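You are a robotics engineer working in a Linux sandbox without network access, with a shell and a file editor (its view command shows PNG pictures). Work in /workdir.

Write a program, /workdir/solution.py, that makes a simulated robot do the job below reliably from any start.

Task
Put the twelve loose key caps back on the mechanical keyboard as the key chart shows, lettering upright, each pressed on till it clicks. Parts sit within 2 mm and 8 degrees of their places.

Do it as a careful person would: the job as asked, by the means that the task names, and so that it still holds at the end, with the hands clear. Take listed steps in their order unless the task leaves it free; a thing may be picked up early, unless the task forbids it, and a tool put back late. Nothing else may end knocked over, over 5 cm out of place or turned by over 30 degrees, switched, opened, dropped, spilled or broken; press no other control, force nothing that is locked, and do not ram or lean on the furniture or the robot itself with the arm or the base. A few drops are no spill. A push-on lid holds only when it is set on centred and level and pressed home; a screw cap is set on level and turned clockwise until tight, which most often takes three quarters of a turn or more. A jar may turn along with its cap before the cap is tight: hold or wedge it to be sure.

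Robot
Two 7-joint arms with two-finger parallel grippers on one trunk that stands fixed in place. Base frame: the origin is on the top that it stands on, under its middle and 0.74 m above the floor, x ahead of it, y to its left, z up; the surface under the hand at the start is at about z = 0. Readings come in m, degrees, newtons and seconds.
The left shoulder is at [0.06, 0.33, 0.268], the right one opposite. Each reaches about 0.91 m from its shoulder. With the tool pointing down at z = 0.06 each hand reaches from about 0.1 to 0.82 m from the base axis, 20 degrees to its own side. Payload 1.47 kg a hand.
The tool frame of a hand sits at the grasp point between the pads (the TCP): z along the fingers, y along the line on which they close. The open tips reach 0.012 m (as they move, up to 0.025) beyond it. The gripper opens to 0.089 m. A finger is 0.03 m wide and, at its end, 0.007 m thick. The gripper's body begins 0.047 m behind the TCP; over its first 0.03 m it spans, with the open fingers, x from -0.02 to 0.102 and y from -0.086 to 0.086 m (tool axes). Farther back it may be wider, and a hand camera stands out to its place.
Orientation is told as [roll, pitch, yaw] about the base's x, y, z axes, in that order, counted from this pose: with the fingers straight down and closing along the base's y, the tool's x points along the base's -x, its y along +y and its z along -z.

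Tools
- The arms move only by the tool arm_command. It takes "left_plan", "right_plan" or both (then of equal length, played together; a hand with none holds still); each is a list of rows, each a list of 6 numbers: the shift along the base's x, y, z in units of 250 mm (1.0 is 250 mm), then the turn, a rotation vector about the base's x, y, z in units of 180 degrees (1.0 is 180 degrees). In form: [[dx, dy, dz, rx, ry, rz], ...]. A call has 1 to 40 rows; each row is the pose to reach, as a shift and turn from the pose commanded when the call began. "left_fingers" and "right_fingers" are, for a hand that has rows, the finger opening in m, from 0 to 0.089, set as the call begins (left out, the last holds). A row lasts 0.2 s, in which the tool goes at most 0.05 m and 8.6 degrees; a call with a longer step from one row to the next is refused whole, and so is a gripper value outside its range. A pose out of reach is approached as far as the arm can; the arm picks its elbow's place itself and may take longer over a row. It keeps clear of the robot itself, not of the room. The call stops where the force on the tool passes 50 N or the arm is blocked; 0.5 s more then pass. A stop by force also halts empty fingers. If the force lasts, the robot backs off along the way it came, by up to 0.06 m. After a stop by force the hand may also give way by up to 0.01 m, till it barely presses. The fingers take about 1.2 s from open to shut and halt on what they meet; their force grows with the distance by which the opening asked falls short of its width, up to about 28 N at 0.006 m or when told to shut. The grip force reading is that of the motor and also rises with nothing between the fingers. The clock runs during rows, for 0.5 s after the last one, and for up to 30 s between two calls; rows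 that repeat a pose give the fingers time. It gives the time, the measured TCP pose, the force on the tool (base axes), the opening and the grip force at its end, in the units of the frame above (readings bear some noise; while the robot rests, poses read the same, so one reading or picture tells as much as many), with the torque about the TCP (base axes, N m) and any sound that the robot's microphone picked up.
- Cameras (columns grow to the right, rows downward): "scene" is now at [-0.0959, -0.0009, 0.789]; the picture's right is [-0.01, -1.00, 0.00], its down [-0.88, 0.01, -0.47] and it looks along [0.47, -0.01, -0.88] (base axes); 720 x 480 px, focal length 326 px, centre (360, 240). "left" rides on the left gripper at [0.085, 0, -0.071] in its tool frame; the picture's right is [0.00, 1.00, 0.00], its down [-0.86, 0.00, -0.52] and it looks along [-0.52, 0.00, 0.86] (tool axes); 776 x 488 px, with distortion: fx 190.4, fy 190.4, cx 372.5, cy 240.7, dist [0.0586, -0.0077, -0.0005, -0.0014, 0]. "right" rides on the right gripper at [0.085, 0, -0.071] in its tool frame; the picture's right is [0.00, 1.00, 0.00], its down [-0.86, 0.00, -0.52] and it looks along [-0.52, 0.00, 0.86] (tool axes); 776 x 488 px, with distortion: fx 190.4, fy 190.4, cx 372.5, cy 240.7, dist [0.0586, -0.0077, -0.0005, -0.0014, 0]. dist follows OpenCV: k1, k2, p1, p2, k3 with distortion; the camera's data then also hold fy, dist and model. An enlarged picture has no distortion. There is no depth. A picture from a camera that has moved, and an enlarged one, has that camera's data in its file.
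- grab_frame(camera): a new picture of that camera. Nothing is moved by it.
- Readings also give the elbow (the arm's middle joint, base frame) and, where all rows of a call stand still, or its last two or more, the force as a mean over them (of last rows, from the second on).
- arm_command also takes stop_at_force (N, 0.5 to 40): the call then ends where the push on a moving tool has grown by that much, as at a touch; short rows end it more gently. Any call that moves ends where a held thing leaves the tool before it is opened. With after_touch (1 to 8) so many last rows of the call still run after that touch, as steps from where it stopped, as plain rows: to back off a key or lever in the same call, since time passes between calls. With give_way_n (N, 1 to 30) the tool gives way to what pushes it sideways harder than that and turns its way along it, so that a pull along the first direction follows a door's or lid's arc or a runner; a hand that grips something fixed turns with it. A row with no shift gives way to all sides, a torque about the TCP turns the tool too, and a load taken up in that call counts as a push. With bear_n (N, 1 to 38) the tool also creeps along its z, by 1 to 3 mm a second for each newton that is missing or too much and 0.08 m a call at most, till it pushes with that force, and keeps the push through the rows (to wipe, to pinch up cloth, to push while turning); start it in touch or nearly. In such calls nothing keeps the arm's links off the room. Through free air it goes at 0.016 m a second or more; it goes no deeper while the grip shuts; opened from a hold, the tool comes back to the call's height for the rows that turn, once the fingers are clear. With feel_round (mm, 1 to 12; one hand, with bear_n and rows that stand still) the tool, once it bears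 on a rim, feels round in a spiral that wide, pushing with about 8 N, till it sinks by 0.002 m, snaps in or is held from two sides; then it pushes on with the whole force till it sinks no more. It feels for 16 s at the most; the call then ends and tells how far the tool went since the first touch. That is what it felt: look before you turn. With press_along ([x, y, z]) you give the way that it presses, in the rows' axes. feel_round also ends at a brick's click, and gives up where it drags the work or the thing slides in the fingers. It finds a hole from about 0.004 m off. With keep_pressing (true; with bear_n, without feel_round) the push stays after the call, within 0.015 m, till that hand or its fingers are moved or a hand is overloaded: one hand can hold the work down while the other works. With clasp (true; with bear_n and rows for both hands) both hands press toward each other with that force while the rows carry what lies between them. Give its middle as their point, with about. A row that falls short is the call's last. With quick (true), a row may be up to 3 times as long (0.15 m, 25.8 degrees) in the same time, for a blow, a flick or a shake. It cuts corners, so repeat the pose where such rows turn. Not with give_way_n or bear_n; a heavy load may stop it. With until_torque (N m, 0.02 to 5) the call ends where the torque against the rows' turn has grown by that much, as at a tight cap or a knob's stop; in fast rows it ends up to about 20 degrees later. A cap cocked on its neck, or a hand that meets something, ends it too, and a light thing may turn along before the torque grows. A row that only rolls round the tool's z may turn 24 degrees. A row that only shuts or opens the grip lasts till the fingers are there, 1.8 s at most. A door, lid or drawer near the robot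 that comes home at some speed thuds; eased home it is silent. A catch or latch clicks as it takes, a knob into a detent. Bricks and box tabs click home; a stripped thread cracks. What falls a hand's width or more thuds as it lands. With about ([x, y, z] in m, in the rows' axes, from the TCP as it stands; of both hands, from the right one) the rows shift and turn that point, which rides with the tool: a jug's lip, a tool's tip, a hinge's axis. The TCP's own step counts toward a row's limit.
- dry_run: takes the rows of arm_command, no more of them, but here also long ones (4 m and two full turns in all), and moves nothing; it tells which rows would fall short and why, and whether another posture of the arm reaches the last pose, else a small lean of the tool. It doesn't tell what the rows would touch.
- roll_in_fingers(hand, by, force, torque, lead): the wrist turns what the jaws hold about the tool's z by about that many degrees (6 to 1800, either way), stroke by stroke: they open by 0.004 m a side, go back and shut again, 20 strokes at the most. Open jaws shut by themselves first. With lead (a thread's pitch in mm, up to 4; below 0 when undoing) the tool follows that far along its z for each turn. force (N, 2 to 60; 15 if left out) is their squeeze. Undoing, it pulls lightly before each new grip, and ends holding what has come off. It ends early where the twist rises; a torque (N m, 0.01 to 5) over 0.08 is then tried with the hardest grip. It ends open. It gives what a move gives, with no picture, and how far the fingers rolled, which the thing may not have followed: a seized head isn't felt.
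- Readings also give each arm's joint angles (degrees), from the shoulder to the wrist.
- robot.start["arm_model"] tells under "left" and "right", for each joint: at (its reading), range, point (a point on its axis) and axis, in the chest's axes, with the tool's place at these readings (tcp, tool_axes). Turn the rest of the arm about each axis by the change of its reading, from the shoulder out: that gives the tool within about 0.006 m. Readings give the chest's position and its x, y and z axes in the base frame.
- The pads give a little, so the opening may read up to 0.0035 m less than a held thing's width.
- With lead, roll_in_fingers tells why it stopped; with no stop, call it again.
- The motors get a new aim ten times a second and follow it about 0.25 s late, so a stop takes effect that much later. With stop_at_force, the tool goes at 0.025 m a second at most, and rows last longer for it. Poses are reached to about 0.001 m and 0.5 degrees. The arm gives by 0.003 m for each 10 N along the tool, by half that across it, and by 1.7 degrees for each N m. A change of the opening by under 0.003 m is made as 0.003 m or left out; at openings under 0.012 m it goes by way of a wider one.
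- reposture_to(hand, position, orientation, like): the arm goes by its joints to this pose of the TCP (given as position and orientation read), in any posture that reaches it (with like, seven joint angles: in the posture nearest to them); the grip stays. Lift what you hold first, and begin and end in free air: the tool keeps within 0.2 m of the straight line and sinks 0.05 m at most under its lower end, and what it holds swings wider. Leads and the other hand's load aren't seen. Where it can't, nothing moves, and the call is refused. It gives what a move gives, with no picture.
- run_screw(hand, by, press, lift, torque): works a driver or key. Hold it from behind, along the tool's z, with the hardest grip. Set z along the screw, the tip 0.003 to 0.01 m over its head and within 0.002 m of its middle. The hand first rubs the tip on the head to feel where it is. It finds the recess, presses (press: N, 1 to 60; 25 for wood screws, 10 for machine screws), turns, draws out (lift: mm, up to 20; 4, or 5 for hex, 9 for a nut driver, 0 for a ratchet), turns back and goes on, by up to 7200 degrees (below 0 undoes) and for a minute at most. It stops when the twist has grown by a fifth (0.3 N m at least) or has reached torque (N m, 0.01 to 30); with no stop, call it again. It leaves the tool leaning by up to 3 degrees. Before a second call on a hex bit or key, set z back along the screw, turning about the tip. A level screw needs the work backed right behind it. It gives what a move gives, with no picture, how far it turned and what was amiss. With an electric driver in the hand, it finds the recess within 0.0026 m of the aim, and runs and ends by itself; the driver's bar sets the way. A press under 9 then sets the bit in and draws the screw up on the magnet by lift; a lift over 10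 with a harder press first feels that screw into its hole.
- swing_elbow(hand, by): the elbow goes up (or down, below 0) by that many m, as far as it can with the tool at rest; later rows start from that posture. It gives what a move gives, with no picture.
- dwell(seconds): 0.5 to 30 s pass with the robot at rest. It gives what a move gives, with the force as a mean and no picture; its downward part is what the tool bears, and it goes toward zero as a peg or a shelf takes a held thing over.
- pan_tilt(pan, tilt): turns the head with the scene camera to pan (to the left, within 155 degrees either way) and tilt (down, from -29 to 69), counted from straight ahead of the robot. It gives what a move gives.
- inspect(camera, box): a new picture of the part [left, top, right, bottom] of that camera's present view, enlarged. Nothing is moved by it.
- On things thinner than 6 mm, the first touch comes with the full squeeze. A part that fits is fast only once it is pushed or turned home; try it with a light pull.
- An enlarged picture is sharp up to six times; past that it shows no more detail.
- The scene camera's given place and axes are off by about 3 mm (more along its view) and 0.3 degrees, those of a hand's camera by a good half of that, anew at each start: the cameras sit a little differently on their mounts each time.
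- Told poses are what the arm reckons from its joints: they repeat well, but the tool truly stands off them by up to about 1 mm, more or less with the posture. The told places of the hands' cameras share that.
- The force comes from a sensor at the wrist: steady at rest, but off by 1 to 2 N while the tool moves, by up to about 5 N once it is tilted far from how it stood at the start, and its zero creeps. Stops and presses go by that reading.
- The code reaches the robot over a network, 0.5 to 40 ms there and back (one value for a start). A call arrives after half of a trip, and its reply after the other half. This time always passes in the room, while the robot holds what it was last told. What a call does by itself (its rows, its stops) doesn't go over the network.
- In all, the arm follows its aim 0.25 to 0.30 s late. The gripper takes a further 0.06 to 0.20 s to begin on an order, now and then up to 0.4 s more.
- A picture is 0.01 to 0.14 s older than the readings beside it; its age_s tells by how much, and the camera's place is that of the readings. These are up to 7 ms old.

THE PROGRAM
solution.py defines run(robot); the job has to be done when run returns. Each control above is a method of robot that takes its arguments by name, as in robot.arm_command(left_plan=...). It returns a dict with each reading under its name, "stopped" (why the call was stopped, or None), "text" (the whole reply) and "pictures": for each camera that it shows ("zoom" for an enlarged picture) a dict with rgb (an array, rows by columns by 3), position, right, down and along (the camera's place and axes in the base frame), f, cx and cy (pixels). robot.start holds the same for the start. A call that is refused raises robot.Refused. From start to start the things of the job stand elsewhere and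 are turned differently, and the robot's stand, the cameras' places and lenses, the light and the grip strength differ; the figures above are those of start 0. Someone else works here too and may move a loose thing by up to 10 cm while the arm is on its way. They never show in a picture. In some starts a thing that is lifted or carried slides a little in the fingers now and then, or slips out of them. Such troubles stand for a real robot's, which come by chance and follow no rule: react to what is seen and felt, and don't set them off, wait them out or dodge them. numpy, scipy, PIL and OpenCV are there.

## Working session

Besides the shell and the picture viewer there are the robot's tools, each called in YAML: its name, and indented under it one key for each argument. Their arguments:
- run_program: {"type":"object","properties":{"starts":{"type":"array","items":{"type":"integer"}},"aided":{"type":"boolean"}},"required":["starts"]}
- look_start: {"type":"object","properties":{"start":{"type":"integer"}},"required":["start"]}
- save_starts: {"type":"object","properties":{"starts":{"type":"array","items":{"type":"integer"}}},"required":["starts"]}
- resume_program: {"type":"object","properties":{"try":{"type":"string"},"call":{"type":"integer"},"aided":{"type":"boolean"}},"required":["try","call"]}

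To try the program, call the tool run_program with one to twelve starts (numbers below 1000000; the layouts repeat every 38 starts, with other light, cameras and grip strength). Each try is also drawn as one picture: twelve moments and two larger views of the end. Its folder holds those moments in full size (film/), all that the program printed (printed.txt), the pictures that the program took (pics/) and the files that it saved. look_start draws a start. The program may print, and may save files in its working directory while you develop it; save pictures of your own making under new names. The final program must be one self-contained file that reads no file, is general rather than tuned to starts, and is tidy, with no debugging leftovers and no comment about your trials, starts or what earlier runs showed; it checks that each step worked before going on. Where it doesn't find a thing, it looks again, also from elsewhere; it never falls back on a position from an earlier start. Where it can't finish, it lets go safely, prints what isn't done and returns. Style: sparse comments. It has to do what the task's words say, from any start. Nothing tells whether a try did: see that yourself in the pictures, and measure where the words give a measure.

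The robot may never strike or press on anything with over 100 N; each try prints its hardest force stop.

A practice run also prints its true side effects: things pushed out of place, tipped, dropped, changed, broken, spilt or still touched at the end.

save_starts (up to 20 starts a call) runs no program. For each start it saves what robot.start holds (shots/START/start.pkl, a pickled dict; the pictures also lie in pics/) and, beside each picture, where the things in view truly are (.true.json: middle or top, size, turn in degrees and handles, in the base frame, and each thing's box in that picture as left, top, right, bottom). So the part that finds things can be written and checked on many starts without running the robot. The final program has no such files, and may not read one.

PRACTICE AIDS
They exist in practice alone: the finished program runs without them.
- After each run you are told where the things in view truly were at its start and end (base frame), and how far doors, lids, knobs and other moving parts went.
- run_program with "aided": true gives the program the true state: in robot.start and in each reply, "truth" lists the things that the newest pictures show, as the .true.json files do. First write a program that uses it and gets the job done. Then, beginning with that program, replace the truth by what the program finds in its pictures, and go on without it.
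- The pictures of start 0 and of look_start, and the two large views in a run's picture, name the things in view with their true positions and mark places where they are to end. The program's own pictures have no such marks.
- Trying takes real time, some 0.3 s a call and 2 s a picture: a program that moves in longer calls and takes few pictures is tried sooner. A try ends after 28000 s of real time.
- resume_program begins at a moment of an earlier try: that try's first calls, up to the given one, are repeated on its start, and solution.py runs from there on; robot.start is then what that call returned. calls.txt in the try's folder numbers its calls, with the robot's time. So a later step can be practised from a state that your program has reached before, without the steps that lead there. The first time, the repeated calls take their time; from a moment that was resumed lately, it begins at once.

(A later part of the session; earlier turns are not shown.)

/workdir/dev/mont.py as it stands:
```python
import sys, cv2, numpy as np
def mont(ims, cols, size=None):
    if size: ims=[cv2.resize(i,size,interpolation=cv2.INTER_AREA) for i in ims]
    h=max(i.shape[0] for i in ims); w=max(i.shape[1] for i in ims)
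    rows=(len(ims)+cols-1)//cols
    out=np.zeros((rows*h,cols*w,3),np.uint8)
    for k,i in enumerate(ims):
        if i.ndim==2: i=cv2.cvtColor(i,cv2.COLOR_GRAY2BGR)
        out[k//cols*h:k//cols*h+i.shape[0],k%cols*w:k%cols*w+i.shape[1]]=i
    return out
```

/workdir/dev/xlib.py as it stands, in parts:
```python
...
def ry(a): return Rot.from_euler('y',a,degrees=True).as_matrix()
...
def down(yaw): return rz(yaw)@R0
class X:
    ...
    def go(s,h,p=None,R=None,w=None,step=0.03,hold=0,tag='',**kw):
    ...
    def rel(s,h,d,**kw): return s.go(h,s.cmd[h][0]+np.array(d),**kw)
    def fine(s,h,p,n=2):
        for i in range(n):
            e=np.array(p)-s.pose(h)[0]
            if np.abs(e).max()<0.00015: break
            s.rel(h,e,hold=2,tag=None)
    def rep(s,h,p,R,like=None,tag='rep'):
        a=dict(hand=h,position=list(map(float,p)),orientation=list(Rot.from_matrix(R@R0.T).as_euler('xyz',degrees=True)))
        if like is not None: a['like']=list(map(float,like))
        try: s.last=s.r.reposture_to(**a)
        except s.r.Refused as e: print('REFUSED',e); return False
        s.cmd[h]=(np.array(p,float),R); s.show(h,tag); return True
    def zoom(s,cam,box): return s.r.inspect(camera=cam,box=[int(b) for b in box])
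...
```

```bash
cd /workdir/dev; grep -n -i -B1 -A1 'click' ../runs/006_start0/printed.txt | cut -c1-300; head -8 ../runs/006_start0/printed.txt | cut -c1-200; python3 -c "
from mont import *
import glob
f=sorted(glob.glob('../runs/006_start0/pics/*zoom.png'))[-7:]
print(f)
cv2.imwrite('a.png',mont([cv2.imread(x)[:,130:650] for x in f],4,(490,459)))"
```

```text
 t 40.5 [0.2321, -0.0337, 0.0675] [0.3, 0.0, -90.3] F [0.3, 0.2, -0.4] w 0.0156 28.0 q [23.5, -7.8, 37.8, 154.5, 8.5, 31.9, -35.9] {}
 t 42.7 [0.233, -0.0328, 0.0689] [0.3, 0.0, -90.3] F [0.0, -0.1, 0.0] w 0.0156 28.0 q [23.5, -7.8, 37.7, 154.2, 8.4, 32.2, -35.9] {}
[([0.234, -0.033, 0.044], -90.0, 0, [0.038, 0.05])]
[0.2331, -0.0326, 0.0678] [0.1, 0.2, -0.1] 0.0156 [([0.234, -0.033, 0.043], -90.0, 0, [0.037, 0.049])] None []
[0.2331, -0.0325, 0.0678] [0.3, 0.2, -0.1] 0.0156 [([0.234, -0.033, 0.043], -90.0, 0, [0.037, 0.049])] None []
[0.2331, -0.0329, 0.0668] [0.3, -0.1, -0.1] 0.0156 [([0.234, -0.033, 0.042], -90.0, 0, [0.036, 0.048])] None []
[0.233, -0.0328, 0.0657] [0.0, -0.3, -0.2] 0.0156 [([0.234, -0.033, 0.041], -90.0, 0, [0.035, 0.047])] None []
[0.233, -0.0328, 0.0657] [0.0, -0.3, -0.2] 0.0156 [([0.234, -0.033, 0.041], -90.0, 0, [0.035, 0.047])] None []
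['../runs/006_start0/pics/040_zoom.png', '../runs/006_start0/pics/048_zoom.png', '../runs/006_start0/pics/057_zoom.png', '../runs/006_start0/pics/065_zoom.png', '../runs/006_start0/pics/073_zoom.png', '../runs/006_start0/pics/078_zoom.png', '../runs/006_start0/pics/080_zoom.png']
```

View /workdir/dev/a.png

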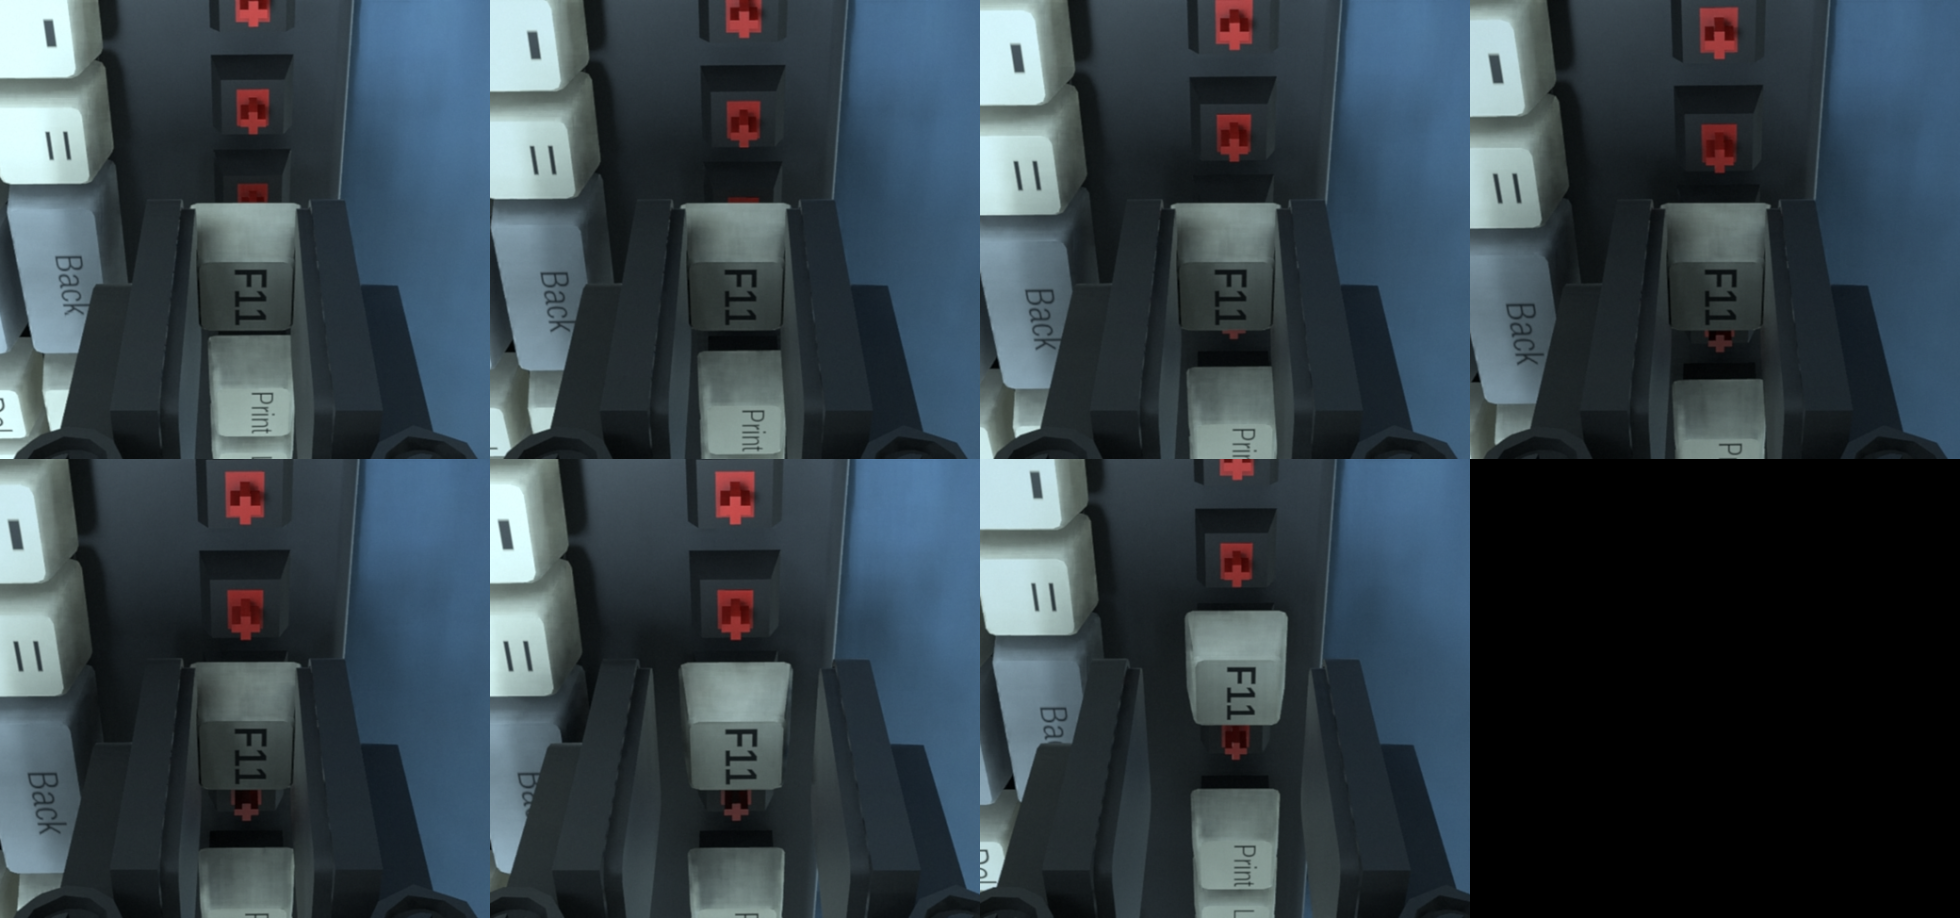

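```bash
cd /workdir/dev; cat > e3.py <<'E'
def mine(r): return [(t['centre'],t['yaw'],t['tilt']) for t in r['truth'] if t['name']=='key cap' and t['centre'][2]>0.015]
def run(robot):
    x=X(robot); h='right'
    c=np.array([0.2339,-0.0333,0.0547])
    for dx,dy,da,tl in [(0,0,0,0),(.002,0,0,0),(0,.002,0,0),(-.003,0,0,0),(0,.003,0,0),(0,0,6,0),(0,0,12,0),(0,0,0,6),(0,0,0,12),(0,0.004,0,0),(0,0,90,0),(0,0.01905,0,0)]:
        R=down(-90+da)@ry(tl)
        p=c+[0,0,-0.0245]-R@[0,0,0.0245]+[dx,dy,0]
        x.go(h,p+[0,0,0.012],R,hold=2,tag=None); x.fine(h,p+[0,0,0.012])
        print('---',dx,dy,da,tl,x.last[h+'_position'],mine(x.last))
        r=x.go(h,p+[0,0,-0.006],step=0.001,stop_at_force=18,tag=None)
        print('  down',r[h+'_position'],r[h+'_force'],r[h+'_width'],mine(r),r.get('heard'),r['stopped'] and r['stopped'][:60])
        r=x.go(h,p+[0,0,0.012],step=0.001,stop_at_force=40,tag=None)
        print('  up  ',r[h+'_position'],r[h+'_force'],r[h+'_width'],mine(r),r.get('heard'),r['stopped'] and r['stopped'][:200])
        if r[h+'_width']<0.01 or r['stopped']: break
    r=x.zoom(h,[320,210,425,320]); print(mine(r))
E
cat xlib.py e3.py > ../solution.py
```

```text
(no output)
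```

resume_program:
  try: "runs/005_start0"
  call: 28
  aided: true

```text
start 0: the program ran to its end; ended at 80 s after 21 calls; force stops 0; side effects: none; picture: runs/007_start0/film.png
truly, at the start (base frame, m): key cap middle [0.181, 0.348, 0.006], turned -142.0 degrees; key cap middle [0.151, 0.257, 0.006], turned -92.0 degrees; key cap middle [0.126, -0.268, 0.006], turned 178.0 degrees; key cap middle [0.033, -0.155, 0.006], turned -111.0 degrees; key cap middle [0.052, -0.219, 0.006], turned 22.0 degrees; key cap middle [0.29, 0.37, 0.006], turned 106.0 degrees; key cap middle [0.124, -0.208, 0.006], turned 115.0 degrees; key cap middle [0.002, 0.161, 0.006], turned -6.0 degrees; key cap middle [-0.054, 0.267, 0.006], turned -69.0 degrees; key cap middle [0.224, 0.314, 0.006], turned 15.0 degrees; key cap middle [0.284, -0.261, 0.006], turned 7.0 degrees; key cap middle [0.287, 0.03, 0.006], turned -62.0 degrees; key chart middle [0.432, 0.037, 0.089], turned -95.0 degrees; mechanical keyboard middle [0.18, 0.05, 0.018], turned -90.0 degrees; colour ink cartridge middle [0.221, 0.749, 0.11], turned -90.0 degrees; black ink cartridge middle [0.221, 0.776, 0.11], turned -90.0 degrees
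truly, at the end (base frame, m): key cap middle [0.181, 0.348, 0.006], turned -142.0 degrees; key cap middle [0.151, 0.257, 0.006], turned -92.0 degrees; key cap middle [0.126, -0.268, 0.006], turned 178.0 degrees; key cap middle [0.033, -0.155, 0.006], turned -111.0 degrees; key cap middle [0.052, -0.219, 0.006], turned 22.0 degrees; key cap middle [0.29, 0.37, 0.006], turned 106.0 degrees; key cap middle [0.124, -0.208, 0.006], turned 115.0 degrees; key cap middle [0.002, 0.161, 0.006], turned -6.0 degrees; key cap middle [-0.054, 0.267, 0.006], turned -69.0 degrees; key cap middle [0.224, 0.314, 0.006], turned 15.0 degrees; key cap middle [0.23, -0.034, 0.03], turned -91.0 degrees; key cap middle [0.287, 0.03, 0.006], turned -62.0 degrees; mechanical keyboard middle [0.176, 0.05, 0.018], turned -91.0 degrees; key chart middle [0.432, 0.037, 0.089], turned -95.0 degrees; colour ink cartridge middle [0.221, 0.749, 0.11], turned -90.0 degrees; black ink cartridge middle [0.221, 0.776, 0.11], turned -90.0 degrees
--- 0 0 0 0 [0.2339, -0.0331, 0.0671] [([0.234, -0.033, 0.042], -90.0, 0)]
  down [0.2342, -0.0337, 0.0545] [0.6, -0.2, 0.6] 0.0156 [([0.235, -0.033, 0.03], -90.0, 0)] snap stopped in row 19 (right hand): the force on the tool change
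  up   [0.2328, -0.0331, 0.0641] [-1.4, 2.6, -7.1] 0.0156 [([0.234, -0.033, 0.039], -90.0, 3)] None None
--- 0.002 0 0 0 [0.2362, -0.0336, 0.067] [([0.237, -0.033, 0.041], -90.0, 5)]
  down [0.2371, -0.0345, 0.0559] [-2.4, -7.9, 12.7] 0.0151 [([0.237, -0.034, 0.03], -90.0, 0)] None None
  up   [0.2352, -0.0349, 0.0598] [2.1, -2.3, -6.1] 0.0151 [([0.236, -0.035, 0.033], -90.0, 1)] None None
--- 0 0.002 0 0 [0.2346, -0.0302, 0.0671] [([0.235, -0.03, 0.04], -90.0, 5)]
  down [0.2359, -0.0304, 0.0571] [2.2, -4.3, 0.5] 0.0151 [([0.236, -0.031, 0.03], -90.0, 1)] None stopped in row 19 (right hand): the force on the tool change
  up   [0.232, -0.0317, 0.0647] [1.2, -2.2, -6.1] 0.0148 [([0.233, -0.031, 0.037], -90.0, 3)] None None
--- -0.003 0 0 0 [0.2306, -0.0334, 0.0657] [([0.231, -0.033, 0.038], -90.0, 3)]
  down [0.2314, -0.0338, 0.0583] [0.1, -3.1, 1.7] 0.0145 [([0.232, -0.034, 0.03], -90.0, 0)] None stopped in row 16 (right hand): the force on the tool change
  up   [0.2305, -0.0319, 0.0647] [0.1, 0.4, 0.1] 0.0 [([0.23, -0.034, 0.03], -91.0, 0)] None stopped in row 7 (right hand): the held thing left the tool; the commanded pose is now the measured one
[([0.23, -0.034, 0.03], -91.0, 0)]
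```

```bash
cd /workdir/dev; cat > e3.py <<'E'
def mine(r): return [(t['centre'],t['yaw'],t['tilt']) for t in r['truth'] if t['name']=='key cap' and t['centre'][2]>0.015]
def run(robot):
    x=X(robot); h='right'
    c=np.array([0.2339,-0.0333,0.0547])
    for dx,dy,da,tl in [(0,0,0,0),(.001,0,0,0),(.002,0,0,0),(0,.002,0,0),(-.003,0,0,0),(0,.003,0,0),(0,0,6,0),(0,0,12,0),(0,0,20,0),(0,0,0,6),(0,0,0,12),(0,0.004,0,0),(0,0.006,0,0),(0,0.01905,0,0)]:
        R=down(-90+da)@ry(tl)
        p=c+[0,0,-0.0245]-R@[0,0,0.0245]+[dx,dy,0]
        x.go(h,p+[0,0,0.010],R,hold=2,tag=None); x.fine(h,p+[0,0,0.010])
        print('---',dx,dy,da,tl,x.last[h+'_position'],mine(x.last))
        for i in range(12):
            r=x.rel(h,[0,0,-0.001],hold=2,tag=None)
            f=np.array(r[h+'_force'])
            if np.abs(f).max()>0.9: print('   ',np.round((np.array(r[h+'_position'])-p)*1000,1),f,r[h+'_ft_torque'],r[h+'_width'],mine(r),r.get('heard') or '')
            if f[2]>2.5 or r.get('heard'): break
        if r.get('heard'): break
        x.rel(h,[0,0,0.008],tag=None)
    r=x.zoom(h,[320,210,425,320]); print(mine(r))
E
cat xlib.py e3.py > ../solution.py
```

```text
(no output)
```

resume_program:
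  try: "runs/005_start0"
  call: 28
  aided: true

```text
start 0: the program ran to its end; ended at 231 s after 175 calls; force stops 0; side effects: key cap is still touched; picture: runs/008_start0/film.png
truly, at the start (base frame, m): key cap middle [0.181, 0.348, 0.006], turned -142.0 degrees; key cap middle [0.151, 0.257, 0.006], turned -92.0 degrees; key cap middle [0.126, -0.268, 0.006], turned 178.0 degrees; key cap middle [0.033, -0.155, 0.006], turned -111.0 degrees; key cap middle [0.052, -0.219, 0.006], turned 22.0 degrees; key cap middle [0.29, 0.37, 0.006], turned 106.0 degrees; key cap middle [0.124, -0.208, 0.006], turned 115.0 degrees; key cap middle [0.002, 0.161, 0.006], turned -6.0 degrees; key cap middle [-0.054, 0.267, 0.006], turned -69.0 degrees; key cap middle [0.224, 0.314, 0.006], turned 15.0 degrees; key cap middle [0.284, -0.261, 0.006], turned 7.0 degrees; key cap middle [0.287, 0.03, 0.006], turned -62.0 degrees; key chart middle [0.432, 0.037, 0.089], turned -95.0 degrees; mechanical keyboard middle [0.18, 0.05, 0.018], turned -90.0 degrees; colour ink cartridge middle [0.221, 0.749, 0.11], turned -90.0 degrees; black ink cartridge middle [0.221, 0.776, 0.11], turned -90.0 degrees
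truly, at the end (base frame, m): key cap middle [0.181, 0.348, 0.006], turned -142.0 degrees; key cap middle [0.151, 0.257, 0.006], turned -92.0 degrees; key cap middle [0.126, -0.268, 0.006], turned 178.0 degrees; key cap middle [0.033, -0.155, 0.006], turned -111.0 degrees; key cap middle [0.052, -0.219, 0.006], turned 22.0 degrees; key cap middle [0.29, 0.37, 0.006], turned 106.0 degrees; key cap middle [0.124, -0.208, 0.006], turned 115.0 degrees; key cap middle [0.002, 0.161, 0.006], turned -6.0 degrees; key cap middle [-0.054, 0.267, 0.006], turned -69.0 degrees; key cap middle [0.224, 0.314, 0.006], turned 15.0 degrees; key cap middle [0.233, -0.014, 0.037], turned -90.0 degrees; key cap middle [0.287, 0.03, 0.006], turned -62.0 degrees; mechanical keyboard middle [0.18, 0.05, 0.018], turned -90.0 degrees; key chart middle [0.432, 0.037, 0.089], turned -95.0 degrees; colour ink cartridge middle [0.221, 0.749, 0.11], turned -90.0 degrees; black ink cartridge middle [0.221, 0.776, 0.11], turned -90.0 degrees
651] [([0.234, -0.03, 0.04], -90.0, 0)]
    [-0.6  0.4  4.8] [-0.6 -0.7  3.5] [-0.05, 0.05, -0.01] 0.0156 [([0.234, -0.03, 0.035], -90.0, 0)] 
--- 0 0 6 0 [0.235, -0.0326, 0.0651] [([0.235, -0.033, 0.04], -84.0, 0)]
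    [0.8 0.  2.1] [-0.4 -1.2  1.7] [-0.01, 0.0, -0.01] 0.0156 [([0.235, -0.033, 0.032], -84.0, 0)] 
    [0.8 0.  2.1] [-0.7 -1.3  3.2] [-0.04, 0.01, -0.01] 0.0156 [([0.235, -0.033, 0.032], -84.0, 0)] 
--- 0 0 12 0 [0.2334, -0.0328, 0.0643] [([0.234, -0.033, 0.039], -78.0, 0)]
    [0.1 0.  2.5] [ 1.7 -1.3  1.5] [-0.03, -0.03, 0.0] 0.0156 [([0.235, -0.033, 0.033], -78.0, 0)] 
    [0.2 0.  2.4] [ 0.9 -1.6  3.2] [-0.02, 0.02, 0.0] 0.0156 [([0.235, -0.033, 0.032], -78.0, 0)] 
--- 0 0 20 0 [0.2344, -0.0338, 0.064] [([0.235, -0.034, 0.039], -70.0, 0)]
    [ 0.5 -0.2  2.4] [0.4 0.2 2.5] [-0.04, 0.06, 0.0] 0.0156 [([0.235, -0.033, 0.032], -70.0, 0)] 
    [ 0.5 -0.1  2.4] [-0.7 -1.3  6.5] [-0.08, 0.1, -0.01] 0.0156 [([0.235, -0.033, 0.032], -70.0, 0)] 
--- 0 0 0 6 [0.2337, -0.0366, 0.0648] [([0.234, -0.034, 0.04], -90.0, 6)]
    [ 0.2 -0.3  2.4] [1.4 0.  0. ] [-0.01, 0.02, 0.0] 0.0156 [([0.234, -0.033, 0.032], -90.0, 6)] 
    [ 0.3 -0.3  1.5] [1.2 0.1 0.9] [-0.04, 0.02, -0.01] 0.0156 [([0.235, -0.034, 0.032], -90.0, 6)] 
    [ 0.2 -0.3  1.3] [ 2.9 -0.5  2.1] [-0.05, -0.02, 0.0] 0.0156 [([0.235, -0.033, 0.031], -90.0, 6)] 
    [ 0.3 -0.4  0.8] [ 2.7 -1.4  3.5] [-0.01, -0.03, 0.0] 0.0156 [([0.235, -0.033, 0.031], -90.0, 6)] 
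--- 0 0 0 12 [0.2342, -0.0384, 0.0639] [([0.235, -0.033, 0.04], -90.0, 12)]
    [ 0.2 -0.4  3.6] [ 1.  -1.3  0.6] [-0.08, 0.08, 0.01] 0.0156 [([0.235, -0.034, 0.033], -90.0, 12)] 
    [ 0.2 -0.4  3.4] [ 0.3 -3.5  3.4] [-0.13, 0.08, 0.01] 0.0156 [([0.235, -0.034, 0.033], -90.0, 11)] 
--- 0 0.004 0 0 [0.2338, -0.0294, 0.0644] [([0.234, -0.029, 0.04], -90.0, 0)]
    [0.3 0.4 4.8] [ 0.1 -0.9  2.9] [-0.02, 0.11, -0.01] 0.0156 [([0.235, -0.029, 0.035], -90.0, 0)] 
--- 0 0.006 0 0 [0.2339, -0.027, 0.0645] [([0.234, -0.027, 0.04], -90.0, 0)]
    [0.3 0.6 4.9] [0.7 0.2 1.7] [0.0, 0.09, 0.0] 0.0156 [([0.234, -0.026, 0.035], -90.0, 0)] 
    [0.3 0.7 4.9] [-0.6 -1.8  6.4] [-0.05, 0.14, -0.01] 0.0156 [([0.234, -0.026, 0.035], -90.0, 0)] 
--- 0 0.01905 0 0 [0.2337, -0.0144, 0.0649] [([0.234, -0.014, 0.04], -90.0, 0)]
    [ 0.  -0.5  1. ] [0.2 0.3 2.2] [-0.03, 0.02, 0.0] 0.0156 [([0.234, -0.015, 0.031], -90.0, 0)] 
    [ 0.2 -0.2  0.9] [0.3 0.1 3.4] [-0.03, 0.06, 0.01] 0.0156 [([0.235, -0.014, 0.031], -90.0, 0)] 
[([0.233, -0.014, 0.037], -90.0, 0)]
```

```bash
cd /workdir; cat runs/008_start0/printed.txt | cut -c1-150
```

```text
--- 0 0 0 0 [0.2342, -0.0332, 0.0652] [([0.235, -0.033, 0.04], -90.0, 0)]
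    [ 0.4 -0.1  1. ] [ 0.  -0.9  2.9] [-0.02, 0.05, 0.01] 0.0156 [([0.235, -0.033, 0.031], -90.0, 0)] 
--- 0.001 0 0 0 [0.2351, -0.0334, 0.0648] [([0.236, -0.033, 0.04], -90.0, 0)]
    [-0.2 -0.1  2.1] [-0.9  0.5  1.9] [-0.01, 0.14, 0.01] 0.0156 [([0.235, -0.033, 0.032], -90.0, 0)] 
    [-0.2  0.   1. ] [-0.6 -0.2  2.6] [-0.05, 0.09, 0.01] 0.0156 [([0.235, -0.033, 0.031], -90.0, 0)] 
--- 0.002 0 0 0 [0.2365, -0.0338, 0.0653] [([0.237, -0.034, 0.041], -90.0, 0)]
    [ 0.1 -0.4  3.8] [-1.7  1.1  2. ] [0.01, 0.13, 0.0] 0.0156 [([0.236, -0.033, 0.034], -90.0, 0)] 
    [-0.1 -0.4  3.5] [-1.6  0.3  3. ] [-0.02, 0.13, 0.0] 0.0156 [([0.236, -0.033, 0.033], -90.0, 0)] 
--- 0 0.002 0 0 [0.2337, -0.0311, 0.0651] [([0.234, -0.031, 0.04], -90.0, 0)]
    [0.1 0.3 4.8] [0.1 0.4 2.4] [-0.03, -0.03, -0.01] 0.0156 [([0.234, -0.031, 0.035], -90.0, 0)] 
    [0.1 0.3 4.8] [-1.1 -1.2  6.7] [-0.1, 0.03, -0.01] 0.0156 [([0.234, -0.031, 0.035], -90.0, 0)] 
--- -0.003 0 0 0 [0.2311, -0.0337, 0.0653] [([0.231, -0.033, 0.04], -90.0, 0)]
    [0.1 0.3 4.7] [0.5 0.5 2.5] [-0.06, 0.07, 0.0] 0.0156 [([0.232, -0.033, 0.035], -90.0, 0)] 
    [0.1 0.3 4.7] [-1.1 -1.1  6.8] [-0.12, 0.04, -0.01] 0.0156 [([0.232, -0.033, 0.035], -90.0, 0)] 
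--- 0 0.003 0 0 [0.2328, -0.0301, 0.0651] [([0.234, -0.03, 0.04], -90.0, 0)]
    [-0.6  0.4  4.8] [-0.6 -0.7  3.5] [-0.05, 0.05, -0.01] 0.0156 [([0.234, -0.03, 0.035], -90.0, 0)] 
--- 0 0 6 0 [0.235, -0.0326, 0.0651] [([0.235, -0.033, 0.04], -84.0, 0)]
    [0.8 0.  2.1] [-0.4 -1.2  1.7] [-0.01, 0.0, -0.01] 0.0156 [([0.235, -0.033, 0.032], -84.0, 0)] 
    [0.8 0.  2.1] [-0.7 -1.3  3.2] [-0.04, 0.01, -0.01] 0.0156 [([0.235, -0.033, 0.032], -84.0, 0)] 
--- 0 0 12 0 [0.2334, -0.0328, 0.0643] [([0.234, -0.033, 0.039], -78.0, 0)]
    [0.1 0.  2.5] [ 1.7 -1.3  1.5] [-0.03, -0.03, 0.0] 0.0156 [([0.235, -0.033, 0.033], -78.0, 0)] 
    [0.2 0.  2.4] [ 0.9 -1.6  3.2] [-0.02, 0.02, 0.0] 0.0156 [([0.235, -0.033, 0.032], -78.0, 0)] 
--- 0 0 20 0 [0.2344, -0.0338, 0.064] [([0.235, -0.034, 0.039], -70.0, 0)]
    [ 0.5 -0.2  2.4] [0.4 0.2 2.5] [-0.04, 0.06, 0.0] 0.0156 [([0.235, -0.033, 0.032], -70.0, 0)] 
    [ 0.5 -0.1  2.4] [-0.7 -1.3  6.5] [-0.08, 0.1, -0.01] 0.0156 [([0.235, -0.033, 0.032], -70.0, 0)] 
--- 0 0 0 6 [0.2337, -0.0366, 0.0648] [([0.234, -0.034, 0.04], -90.0, 6)]
    [ 0.2 -0.3  2.4] [1.4 0.  0. ] [-0.01, 0.02, 0.0] 0.0156 [([0.234, -0.033, 0.032], -90.0, 6)] 
    [ 0.3 -0.3  1.5] [1.2 0.1 0.9] [-0.04, 0.02, -0.01] 0.0156 [([0.235, -0.034, 0.032], -90.0, 6)] 
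    [ 0.2 -0.3  1.3] [ 2.9 -0.5  2.1] [-0.05, -0.02, 0.0] 0.0156 [([0.235, -0.033, 0.031], -90.0, 6)] 
    [ 0.3 -0.4  0.8] [ 2.7 -1.4  3.5] [-0.01, -0.03, 0.0] 0.0156 [([0.235, -0.033, 0.031], -90.0, 6)] 
--- 0 0 0 12 [0.2342, -0.0384, 0.0639] [([0.235, -0.033, 0.04], -90.0, 12)]
    [ 0.2 -0.4  3.6] [ 1.  -1.3  0.6] [-0.08, 0.08, 0.01] 0.0156 [([0.235, -0.034, 0.033], -90.0, 12)] 
    [ 0.2 -0.4  3.4] [ 0.3 -3.5  3.4] [-0.13, 0.08, 0.01] 0.0156 [([0.235, -0.034, 0.033], -90.0, 11)] 
--- 0 0.004 0 0 [0.2338, -0.0294, 0.0644] [([0.234, -0.029, 0.04], -90.0, 0)]
    [0.3 0.4 4.8] [ 0.1 -0.9  2.9] [-0.02, 0.11, -0.01] 0.0156 [([0.235, -0.029, 0.035], -90.0, 0)] 
--- 0 0.006 0 0 [0.2339, -0.027, 0.0645] [([0.234, -0.027, 0.04], -90.0, 0)]
    [0.3 0.6 4.9] [0.7 0.2 1.7] [0.0, 0.09, 0.0] 0.0156 [([0.234, -0.026, 0.035], -90.0, 0)] 
    [0.3 0.7 4.9] [-0.6 -1.8  6.4] [-0.05, 0.14, -0.01] 0.0156 [([0.234, -0.026, 0.035], -90.0, 0)] 
--- 0 0.01905 0 0 [0.2337, -0.0144, 0.0649] [([0.234, -0.014, 0.04], -90.0, 0)]
    [ 0.  -0.5  1. ] [0.2 0.3 2.2] [-0.03, 0.02, 0.0] 0.0156 [([0.234, -0.015, 0.031], -90.0, 0)] 
    [ 0.2 -0.2  0.9] [0.3 0.1 3.4] [-0.03, 0.06, 0.01] 0.0156 [([0.235, -0.014, 0.031], -90.0, 0)] 
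[([0.233, -0.014, 0.037], -90.0, 0)]
```

```bash
cd /workdir/dev; cat > k0.py <<'E'
import pickle,numpy as np
from scipy.spatial.transform import Rotation as Rot
np.set_printoptions(precision=4,suppress=True,linewidth=200)
for s in (0,7,14):
  st=pickle.load(open(f'../shots/{s}/start.pkl','rb'))
  for h in('left','right'):
    m=st['arm_model'][h]
    P=np.array(m['point']);A=np.array(m['axis']);tcp=np.array(m['tcp']);T=np.array(m['tool_axes']).T
    for j in range(7):
        R=Rot.from_rotvec(-np.radians(m['at'][j])*A[j]/np.linalg.norm(A[j])).as_matrix()
        P[j+1:]=(P[j+1:]-P[j])@R.T+P[j];A[j+1:]=A[j+1:]@R.T;tcp=R@(tcp-P[j])+P[j];T=R@T
    print(s,h);print(np.c_[P,A]) if s==0 else 0;print(tcp,T.ravel())
# desk edges
for s,pts in((0,[(528,150),(622,457),(300,150),(100,461)]),):
    p=pickle.load(open(f'../shots/{s}/start.pkl','rb'))['pictures']['scene']
    for u,v in pts:
        d=p['along']+p['right']*(u-p['cx'])/p['f']+p['down']*(v-p['cy'])/p['f']
        print(p['position']-d*p['position'][2]/d[2])
E
python3 k0.py
```

```text
0 left
[[ 0.06    0.33    0.      0.      0.     -1.    ]
 [ 0.06    0.33    0.      0.      1.      0.    ]
 [ 0.06    0.33    0.2931  0.     -0.     -1.    ]
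 [ 0.1125  0.33    0.2931 -0.0001  1.     -0.    ]
 [ 0.0351  0.33    0.6356 -0.      0.     -1.    ]
 [ 0.0351  0.33    0.6356 -0.0001  1.     -0.    ]
 [-0.0409  0.3301  0.7326 -0.0001  0.     -1.    ]]
[-0.0408  0.3301  0.8824] [-1.      0.0002  0.0001 -0.0002 -1.     -0.      0.0001 -0.      1.    ]
0 right
[[ 0.06   -0.33    0.      0.      0.      1.    ]
 [ 0.06   -0.33    0.     -0.0001  1.      0.    ]
 [ 0.06   -0.33    0.293  -0.      0.      1.    ]
 [ 0.1125 -0.33    0.293  -0.0001  1.      0.    ]
 [ 0.0349 -0.33    0.6356 -0.0001  0.      1.    ]
 [ 0.0349 -0.33    0.6356 -0.0002  0.9999  0.    ]
 [-0.0411 -0.3301  0.7326 -0.     -0.      1.    ]]
[-0.0411 -0.3301  0.8824] [-1.      0.0002 -0.     -0.0002 -1.     -0.     -0.     -0.      1.    ]
7 left
[-0.041   0.33    0.8824] [-1.     -0.0002  0.      0.0002 -1.      0.      0.      0.      1.    ]
7 right
[-0.0408 -0.3299  0.8824] [-1.      0.0001 -0.     -0.0001 -1.      0.0001 -0.      0.0001  1.    ]
14 left
[-0.0408  0.33    0.8823] [-1.      0.0001  0.     -0.0001 -1.      0.      0.      0.      1.    ]
14 right
[-0.041  -0.3301  0.8824] [-1.      0.0001 -0.0001 -0.0001 -1.      0.     -0.0001  0.0001  1.    ]
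[ 0.6384 -0.5508  0.    ]
[-0.185  -0.5307  0.    ]
[0.6494 0.1804 0.    ]
[-0.1759  0.5249  0.    ]
```

```bash
cd /workdir/dev; cat > kin0.py <<'E'
class Chain:
    def __init__(self, model, chest):
        P = np.array(model['point'], float); A = np.array(model['axis'], float)
        tcp = np.array(model['tcp'], float); T = np.array(model['tool_axes'], float).T
        A /= np.linalg.norm(A, axis=1, keepdims=True)
        for j in range(7):
            R = Rot.from_rotvec(-np.radians(model['at'][j]) * A[j]).as_matrix()
            P[j+1:] = (P[j+1:]-P[j]) @ R.T + P[j]; A[j+1:] = A[j+1:] @ R.T
            tcp = R @ (tcp-P[j]) + P[j]; T = R @ T
        self.P, self.A, self.tcp, self.T = P+chest, A, tcp+chest, Rot.from_matrix(T).as_matrix()
        self.K = np.array([np.cross(np.eye(3), a) for a in A])
        self.K2 = self.K @ self.K
        self.lim = np.array(model['range'], float)
        self.sign = np.where(A[:,2] < -0.5, -1., 1.)
    def links(self, q):
        q = np.radians(np.atleast_2d(q)); n = len(q)
        R = np.empty((n,8,3,3)); t = np.empty((n,8,3)); R[:,0] = np.eye(3); t[:,0] = 0
        for j in range(7):
            r = np.eye(3) + np.sin(q[:,j,None,None])*self.K[j] + (1-np.cos(q[:,j,None,None]))*self.K2[j]
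            R[:,j+1] = R[:,j] @ r
            t[:,j+1] = t[:,j] + (R[:,j]-R[:,j+1]) @ self.P[j]
        return R, t
    def tool(self, q):
        R, t = self.links(q)
        return R[:,7] @ self.tcp + t[:,7], R[:,7] @ self.T
    def ik(self, p, Rt, q, iters=40):
        q = np.array(np.atleast_2d(q), float)
        for _ in range(iters):
            R, t = self.links(q)
            pos = R[:,7] @ self.tcp + t[:,7]
            e = np.concatenate([p-pos, 0.3*Rot.from_matrix(Rt @ (R[:,7] @ self.T).transpose(0,2,1)).as_rotvec()], 1)
            ax = np.einsum('njab,jb->nja', R[:,:7], self.A)
            pt = np.einsum('njab,jb->nja', R[:,:7], self.P) + t[:,:7]
            J = np.concatenate([np.cross(ax, pos[:,None]-pt), 0.3*ax], 2)
            d = np.degrees((J @ np.linalg.solve(J.transpose(0,2,1) @ J + 1e-4*np.eye(6), e[...,None]))[...,0])
            q = np.clip(q + d*np.minimum(1, 25/(np.abs(d).max(1,keepdims=True)+1e-9)), self.lim[:,0]+1, self.lim[:,1]-1)
        return q, np.linalg.norm(e, axis=1)
E
cat > e4.py <<'E'
def run(robot):
    x=X(robot); st=robot.start
    C={h:Chain(st['arm_model'][h],np.array(st['chest position'])) for h in('left','right')}
    log=[]
    def toq(h,q):
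        p,R=C[h].tool(q); t0=time.time(); s0=x.last['t']
        ok=x.rep(h,p[0],R[0],like=q)
        print('   asked',np.round(q,1),p[0],'real',round(time.time()-t0,2),'sim',round(x.last['t']-s0,1))
        return ok
    def nat(h,p,R):
        c=C[h]; az=np.degrees(np.arctan2(p[1]-c.P[0,1],p[0]-c.P[0,0]))
        seeds=np.array([[az,-10,0,130,0,60,a] for a in(-120,0,120)])*c.sign
        q,e=c.ik(np.array(p),R,seeds); i=np.argmin(e+1e-5*np.abs(q[:,2]))
        return q[i]
    def snap(cam,box=None):
        r=robot.grab_frame(camera=cam) if box is None else x.zoom(cam,box)
        log.append(dict(pic=list(r['pictures'].values())[0],**{k:x.last[k] for k in('left_joint angles','right_joint angles','left_width','right_width')}))
    x.last=robot.pan_tilt(pan=-20,tilt=50)
    # left camera looks at the mast and the right arm
    toq('left',nat('left',[0.4,0.2,0.35],down(0)))
    toq('right',nat('right',[0.35,-0.33,0.3],down(30)))
    snap('scene')
    toq('left',nat('left',[0.33,0.15,0.33],down(-120)@ry(-50)))
    snap('left'); snap('left',[190,0,560,280])
    for q in ([0,-30,0,150,0,60,-90],[0,0,0,110,0,70,0],[-30,20,0,100,0,60,90],[-60,-20,0,140,0,60,30],[30,-20,0,160,0,40,-90]):
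        toq('right',np.array(q,float)); snap('scene'); snap('left')
    x.go('right',w=0.02,hold=6); snap('scene'); snap('left')
    toq('left',nat('left',[0.3,0.1,0.25],down(-175)@ry(-50)))
    snap('left')
    toq('left',nat('left',[0.1,0.05,0.3],down(-100)@ry(-30)))
    snap('left')
    toq('left',nat('left',[0.05,0.1,0.2],down(-90)@ry(-30)))
    snap('left')
    pickle.dump(log,open('log.pkl','wb'))
E
cat xlib.py kin0.py e4.py > ../solution.py
```

```text
(no output)
```

run_program:
  starts: [26]
  aided: true

```text
start 26: the program ran to its end; ended at 41 s after 31 calls; force stops 0; side effects: none; picture: runs/009_start26/film.png
truly, at the start (base frame, m): key cap middle [0.315, -0.017, 0.006], turned 6.0 degrees; key cap middle [0.232, -0.065, 0.006], turned -40.0 degrees; key cap middle [0.191, -0.597, 0.006], turned -115.0 degrees; key cap middle [0.139, -0.571, 0.006], turned 57.0 degrees; key cap middle [0.135, -0.26, 0.006], turned 20.0 degrees; key cap middle [0.256, 0.019, 0.006], turned -102.0 degrees; key cap middle [0.381, -0.569, 0.006], turned -5.0 degrees; key cap middle [0.111, -0.115, 0.006], turned -21.0 degrees; key cap middle [0.124, -0.054, 0.006], turned -153.0 degrees; key cap middle [0.414, -0.204, 0.006], turned -95.0 degrees; key cap middle [0.213, -0.732, 0.006], turned 170.0 degrees; key cap middle [0.32, -0.519, 0.006], turned -46.0 degrees; key chart middle [0.561, -0.291, 0.089], turned -103.0 degrees
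truly, at the end (base frame, m): key cap middle [0.315, -0.017, 0.006], turned 6.0 degrees; key cap middle [0.232, -0.065, 0.006], turned -40.0 degrees; key cap middle [0.191, -0.597, 0.006], turned -115.0 degrees; key cap middle [0.139, -0.571, 0.006], turned 57.0 degrees; key cap middle [0.135, -0.26, 0.006], turned 20.0 degrees; key cap middle [0.256, 0.019, 0.006], turned -102.0 degrees; key cap middle [0.381, -0.569, 0.006], turned -5.0 degrees; key cap middle [0.111, -0.115, 0.006], turned -21.0 degrees; key cap middle [0.124, -0.054, 0.006], turned -153.0 degrees; key cap middle [0.414, -0.204, 0.006], turned -95.0 degrees; key cap middle [0.213, -0.732, 0.006], turned 170.0 degrees; key cap middle [0.32, -0.519, 0.006], turned -46.0 degrees; mechanical keyboard middle [0.28, -0.3, 0.018], turned -90.0 degrees; key chart middle [0.561, -0.291, 0.089], turned -103.0 degrees; colour ink cartridge middle [0.321, 0.399, 0.11], turned -90.0 degrees; clogged print head middle [0.316, 0.41, 0.095], turned -90.0 degrees
ked [  25.2  -22.    -3.4  118.6   -1.3   83.4 -157.8] [0.4  0.2  0.35] real 1.04 sim 2.2
rep t 5.7 [0.3498, -0.3296, 0.2998] [0.1, -0.1, 30.0] F [0.0, -0.2, 0.1] w 0.0888 0.1 q [-2.4, -37.6, 1.7, 138.0, 1.2, 79.6, 148.8] {}
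   asked [ -2.9 -37.5   2.2 137.9   1.3  79.6 148.6] [ 0.35 -0.33  0.3 ] real 1.11 sim 2.3
rep t 11.4 [0.3304, 0.1503, 0.3301] [0.1, -50.1, -120.1] F [0.7, 0.8, 0.2] w 0.0888 0.0 q [17.2, -21.0, -13.2, 130.2, 39.8, 94.2, 59.9] {}
   asked [ 18.  -21.1 -13.8 130.3  39.6  93.9  60.2] [0.33 0.15 0.33] real 2.81 sim 5.7
rep t 16.8 [0.37, -0.3302, 0.1963] [-0.2, 0.2, -90.0] F [0.0, -0.1, 0.2] w 0.0888 0.1 q [1.4, -29.9, -1.4, 150.0, -0.6, 60.1, -89.6] {}
   asked [  0. -30.   0. 150.   0.  60. -90.] [ 0.3702 -0.3301  0.197 ] real 2.56 sim 5.4
rep t 19.4 [0.537, -0.3302, 0.2696] [-0.2, -0.1, 179.9] F [0.0, -0.2, 0.2] w 0.0888 0.0 q [-2.3, 0.1, 2.2, 110.0, 0.2, 70.0, -0.1] {}
   asked [  0.   0.   0. 110.   0.  70.   0.] [ 0.5367 -0.3301  0.2699] real 1.2 sim 2.6
rep t 21.9 [0.5449, -0.6112, 0.1745] [0.0, -0.2, 60.1] F [-0.1, 0.1, 0.0] w 0.0888 0.1 q [-28.0, 20.0, -2.5, 100.0, 1.3, 60.0, 89.0] {}
   asked [-30.  20.   0. 100.   0.  60.  90.] [ 0.5455 -0.6105  0.1744] real 1.27 sim 2.5
rep t 23.9 [0.2395, -0.6421, 0.2101] [0.0, -0.2, 89.8] F [-0.1, -0.2, 0.1] w 0.0888 0.2 q [-58.2, -20.0, -1.8, 140.0, -0.6, 60.2, 30.7] {}
   asked [-60. -20.   0. 140.   0.  60.  30.] [ 0.24   -0.6422  0.2103] real 1.09 sim 2.0
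rep t 27.1 [0.3232, -0.1777, 0.1019] [0.3, -0.1, -59.8] F [0.0, -0.1, 0.0] w 0.0888 0.1 q [29.9, -20.3, 0.2, 160.3, 0.0, 39.7, -90.2] {}
   asked [ 30. -20.   0. 160.   0.  40. -90.] [ 0.3238 -0.1777  0.1019] real 1.63 sim 3.2
 t 30.0 [0.3234, -0.1778, 0.1019] [0.3, 0.0, -59.8] F [0.0, -0.1, 0.1] w 0.0195 0.0 q [29.8, -20.3, 0.2, 160.3, 0.1, 39.7, -90.2] {}
rep t 31.5 [0.3, 0.0996, 0.2504] [0.0, -50.0, -175.2] F [1.1, 0.5, 0.3] w 0.0888 0.1 q [29.3, 6.5, -3.9, 111.6, 24.0, 106.4, 27.4] {}
   asked [ 34.7   6.5  -9.7 111.6  24.4 106.6  27. ] [0.3  0.1  0.25] real 0.68 sim 1.5
rep t 34.7 [0.0999, 0.0498, 0.3001] [0.1, -30.1, -100.3] F [0.5, 0.3, 0.3] w 0.0888 0.0 q [70.6, -66.1, 1.2, 161.1, 17.6, 59.2, 145.4] {}
   asked [ 73.1 -66.   -0.5 161.2  15.   58.6 148. ] [0.1  0.05 0.3 ] real 1.67 sim 3.2
rep t 41.2 [0.0575, 0.0956, 0.2178] [-1.4, -31.8, -88.5] F [0.4, 0.2, 0.1] w 0.0888 0.0 q [118.2, -101.9, -25.2, 180.2, -39.8, 73.3, -149.9] {}
   asked [ 119.7 -102.3  -25.9  180.   -41.1   74.4 -148.6] [0.0574 0.0961 0.2176] real 3.28 sim 6.5
```

```bash
cd /workdir; cat runs/009_start26/printed.txt | cut -c1-250; ls runs/009_start26
```

```text
rep t 3.4 [0.4004, 0.1985, 0.3497] [-0.1, 0.0, 0.0] F [0.0, 0.3, -0.3] w 0.0888 0.0 q [23.9, -21.9, -2.3, 118.5, -0.7, 83.3, -158.2] {}
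   asked [  25.2  -22.    -3.4  118.6   -1.3   83.4 -157.8] [0.4  0.2  0.35] real 1.04 sim 2.2
rep t 5.7 [0.3498, -0.3296, 0.2998] [0.1, -0.1, 30.0] F [0.0, -0.2, 0.1] w 0.0888 0.1 q [-2.4, -37.6, 1.7, 138.0, 1.2, 79.6, 148.8] {}
   asked [ -2.9 -37.5   2.2 137.9   1.3  79.6 148.6] [ 0.35 -0.33  0.3 ] real 1.11 sim 2.3
rep t 11.4 [0.3304, 0.1503, 0.3301] [0.1, -50.1, -120.1] F [0.7, 0.8, 0.2] w 0.0888 0.0 q [17.2, -21.0, -13.2, 130.2, 39.8, 94.2, 59.9] {}
   asked [ 18.  -21.1 -13.8 130.3  39.6  93.9  60.2] [0.33 0.15 0.33] real 2.81 sim 5.7
rep t 16.8 [0.37, -0.3302, 0.1963] [-0.2, 0.2, -90.0] F [0.0, -0.1, 0.2] w 0.0888 0.1 q [1.4, -29.9, -1.4, 150.0, -0.6, 60.1, -89.6] {}
   asked [  0. -30.   0. 150.   0.  60. -90.] [ 0.3702 -0.3301  0.197 ] real 2.56 sim 5.4
rep t 19.4 [0.537, -0.3302, 0.2696] [-0.2, -0.1, 179.9] F [0.0, -0.2, 0.2] w 0.0888 0.0 q [-2.3, 0.1, 2.2, 110.0, 0.2, 70.0, -0.1] {}
   asked [  0.   0.   0. 110.   0.  70.   0.] [ 0.5367 -0.3301  0.2699] real 1.2 sim 2.6
rep t 21.9 [0.5449, -0.6112, 0.1745] [0.0, -0.2, 60.1] F [-0.1, 0.1, 0.0] w 0.0888 0.1 q [-28.0, 20.0, -2.5, 100.0, 1.3, 60.0, 89.0] {}
   asked [-30.  20.   0. 100.   0.  60.  90.] [ 0.5455 -0.6105  0.1744] real 1.27 sim 2.5
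rep t 23.9 [0.2395, -0.6421, 0.2101] [0.0, -0.2, 89.8] F [-0.1, -0.2, 0.1] w 0.0888 0.2 q [-58.2, -20.0, -1.8, 140.0, -0.6, 60.2, 30.7] {}
   asked [-60. -20.   0. 140.   0.  60.  30.] [ 0.24   -0.6422  0.2103] real 1.09 sim 2.0
rep t 27.1 [0.3232, -0.1777, 0.1019] [0.3, -0.1, -59.8] F [0.0, -0.1, 0.0] w 0.0888 0.1 q [29.9, -20.3, 0.2, 160.3, 0.0, 39.7, -90.2] {}
   asked [ 30. -20.   0. 160.   0.  40. -90.] [ 0.3238 -0.1777  0.1019] real 1.63 sim 3.2
 t 30.0 [0.3234, -0.1778, 0.1019] [0.3, 0.0, -59.8] F [0.0, -0.1, 0.1] w 0.0195 0.0 q [29.8, -20.3, 0.2, 160.3, 0.1, 39.7, -90.2] {}
rep t 31.5 [0.3, 0.0996, 0.2504] [0.0, -50.0, -175.2] F [1.1, 0.5, 0.3] w 0.0888 0.1 q [29.3, 6.5, -3.9, 111.6, 24.0, 106.4, 27.4] {}
   asked [ 34.7   6.5  -9.7 111.6  24.4 106.6  27. ] [0.3  0.1  0.25] real 0.68 sim 1.5
rep t 34.7 [0.0999, 0.0498, 0.3001] [0.1, -30.1, -100.3] F [0.5, 0.3, 0.3] w 0.0888 0.0 q [70.6, -66.1, 1.2, 161.1, 17.6, 59.2, 145.4] {}
   asked [ 73.1 -66.   -0.5 161.2  15.   58.6 148. ] [0.1  0.05 0.3 ] real 1.67 sim 3.2
rep t 41.2 [0.0575, 0.0956, 0.2178] [-1.4, -31.8, -88.5] F [0.4, 0.2, 0.1] w 0.0888 0.0 q [118.2, -101.9, -25.2, 180.2, -39.8, 73.3, -149.9] {}
   asked [ 119.7 -102.3  -25.9  180.   -41.1   74.4 -148.6] [0.0574 0.0961 0.2176] real 3.28 sim 6.5
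calls.txt
film
film.png
log.pkl
pics
printed.txt
solution.py
```

```bash
cd /workdir/dev; python3 -c "
from mont import *
import pickle
L=pickle.load(open('../runs/009_start26/log.pkl','rb'))
print(len(L))
ims=[l['pic']['rgb'][:,:,::-1].copy() for l in L]
for i,m in enumerate(ims): cv2.putText(m,str(i),(10,30),0,1,(0,0,255),2)
cv2.imwrite('a.png',mont([ims[i] for i in (1,2,4,6,12,14,15,16,17)],3,(660,415)))"
```

```text
18
```

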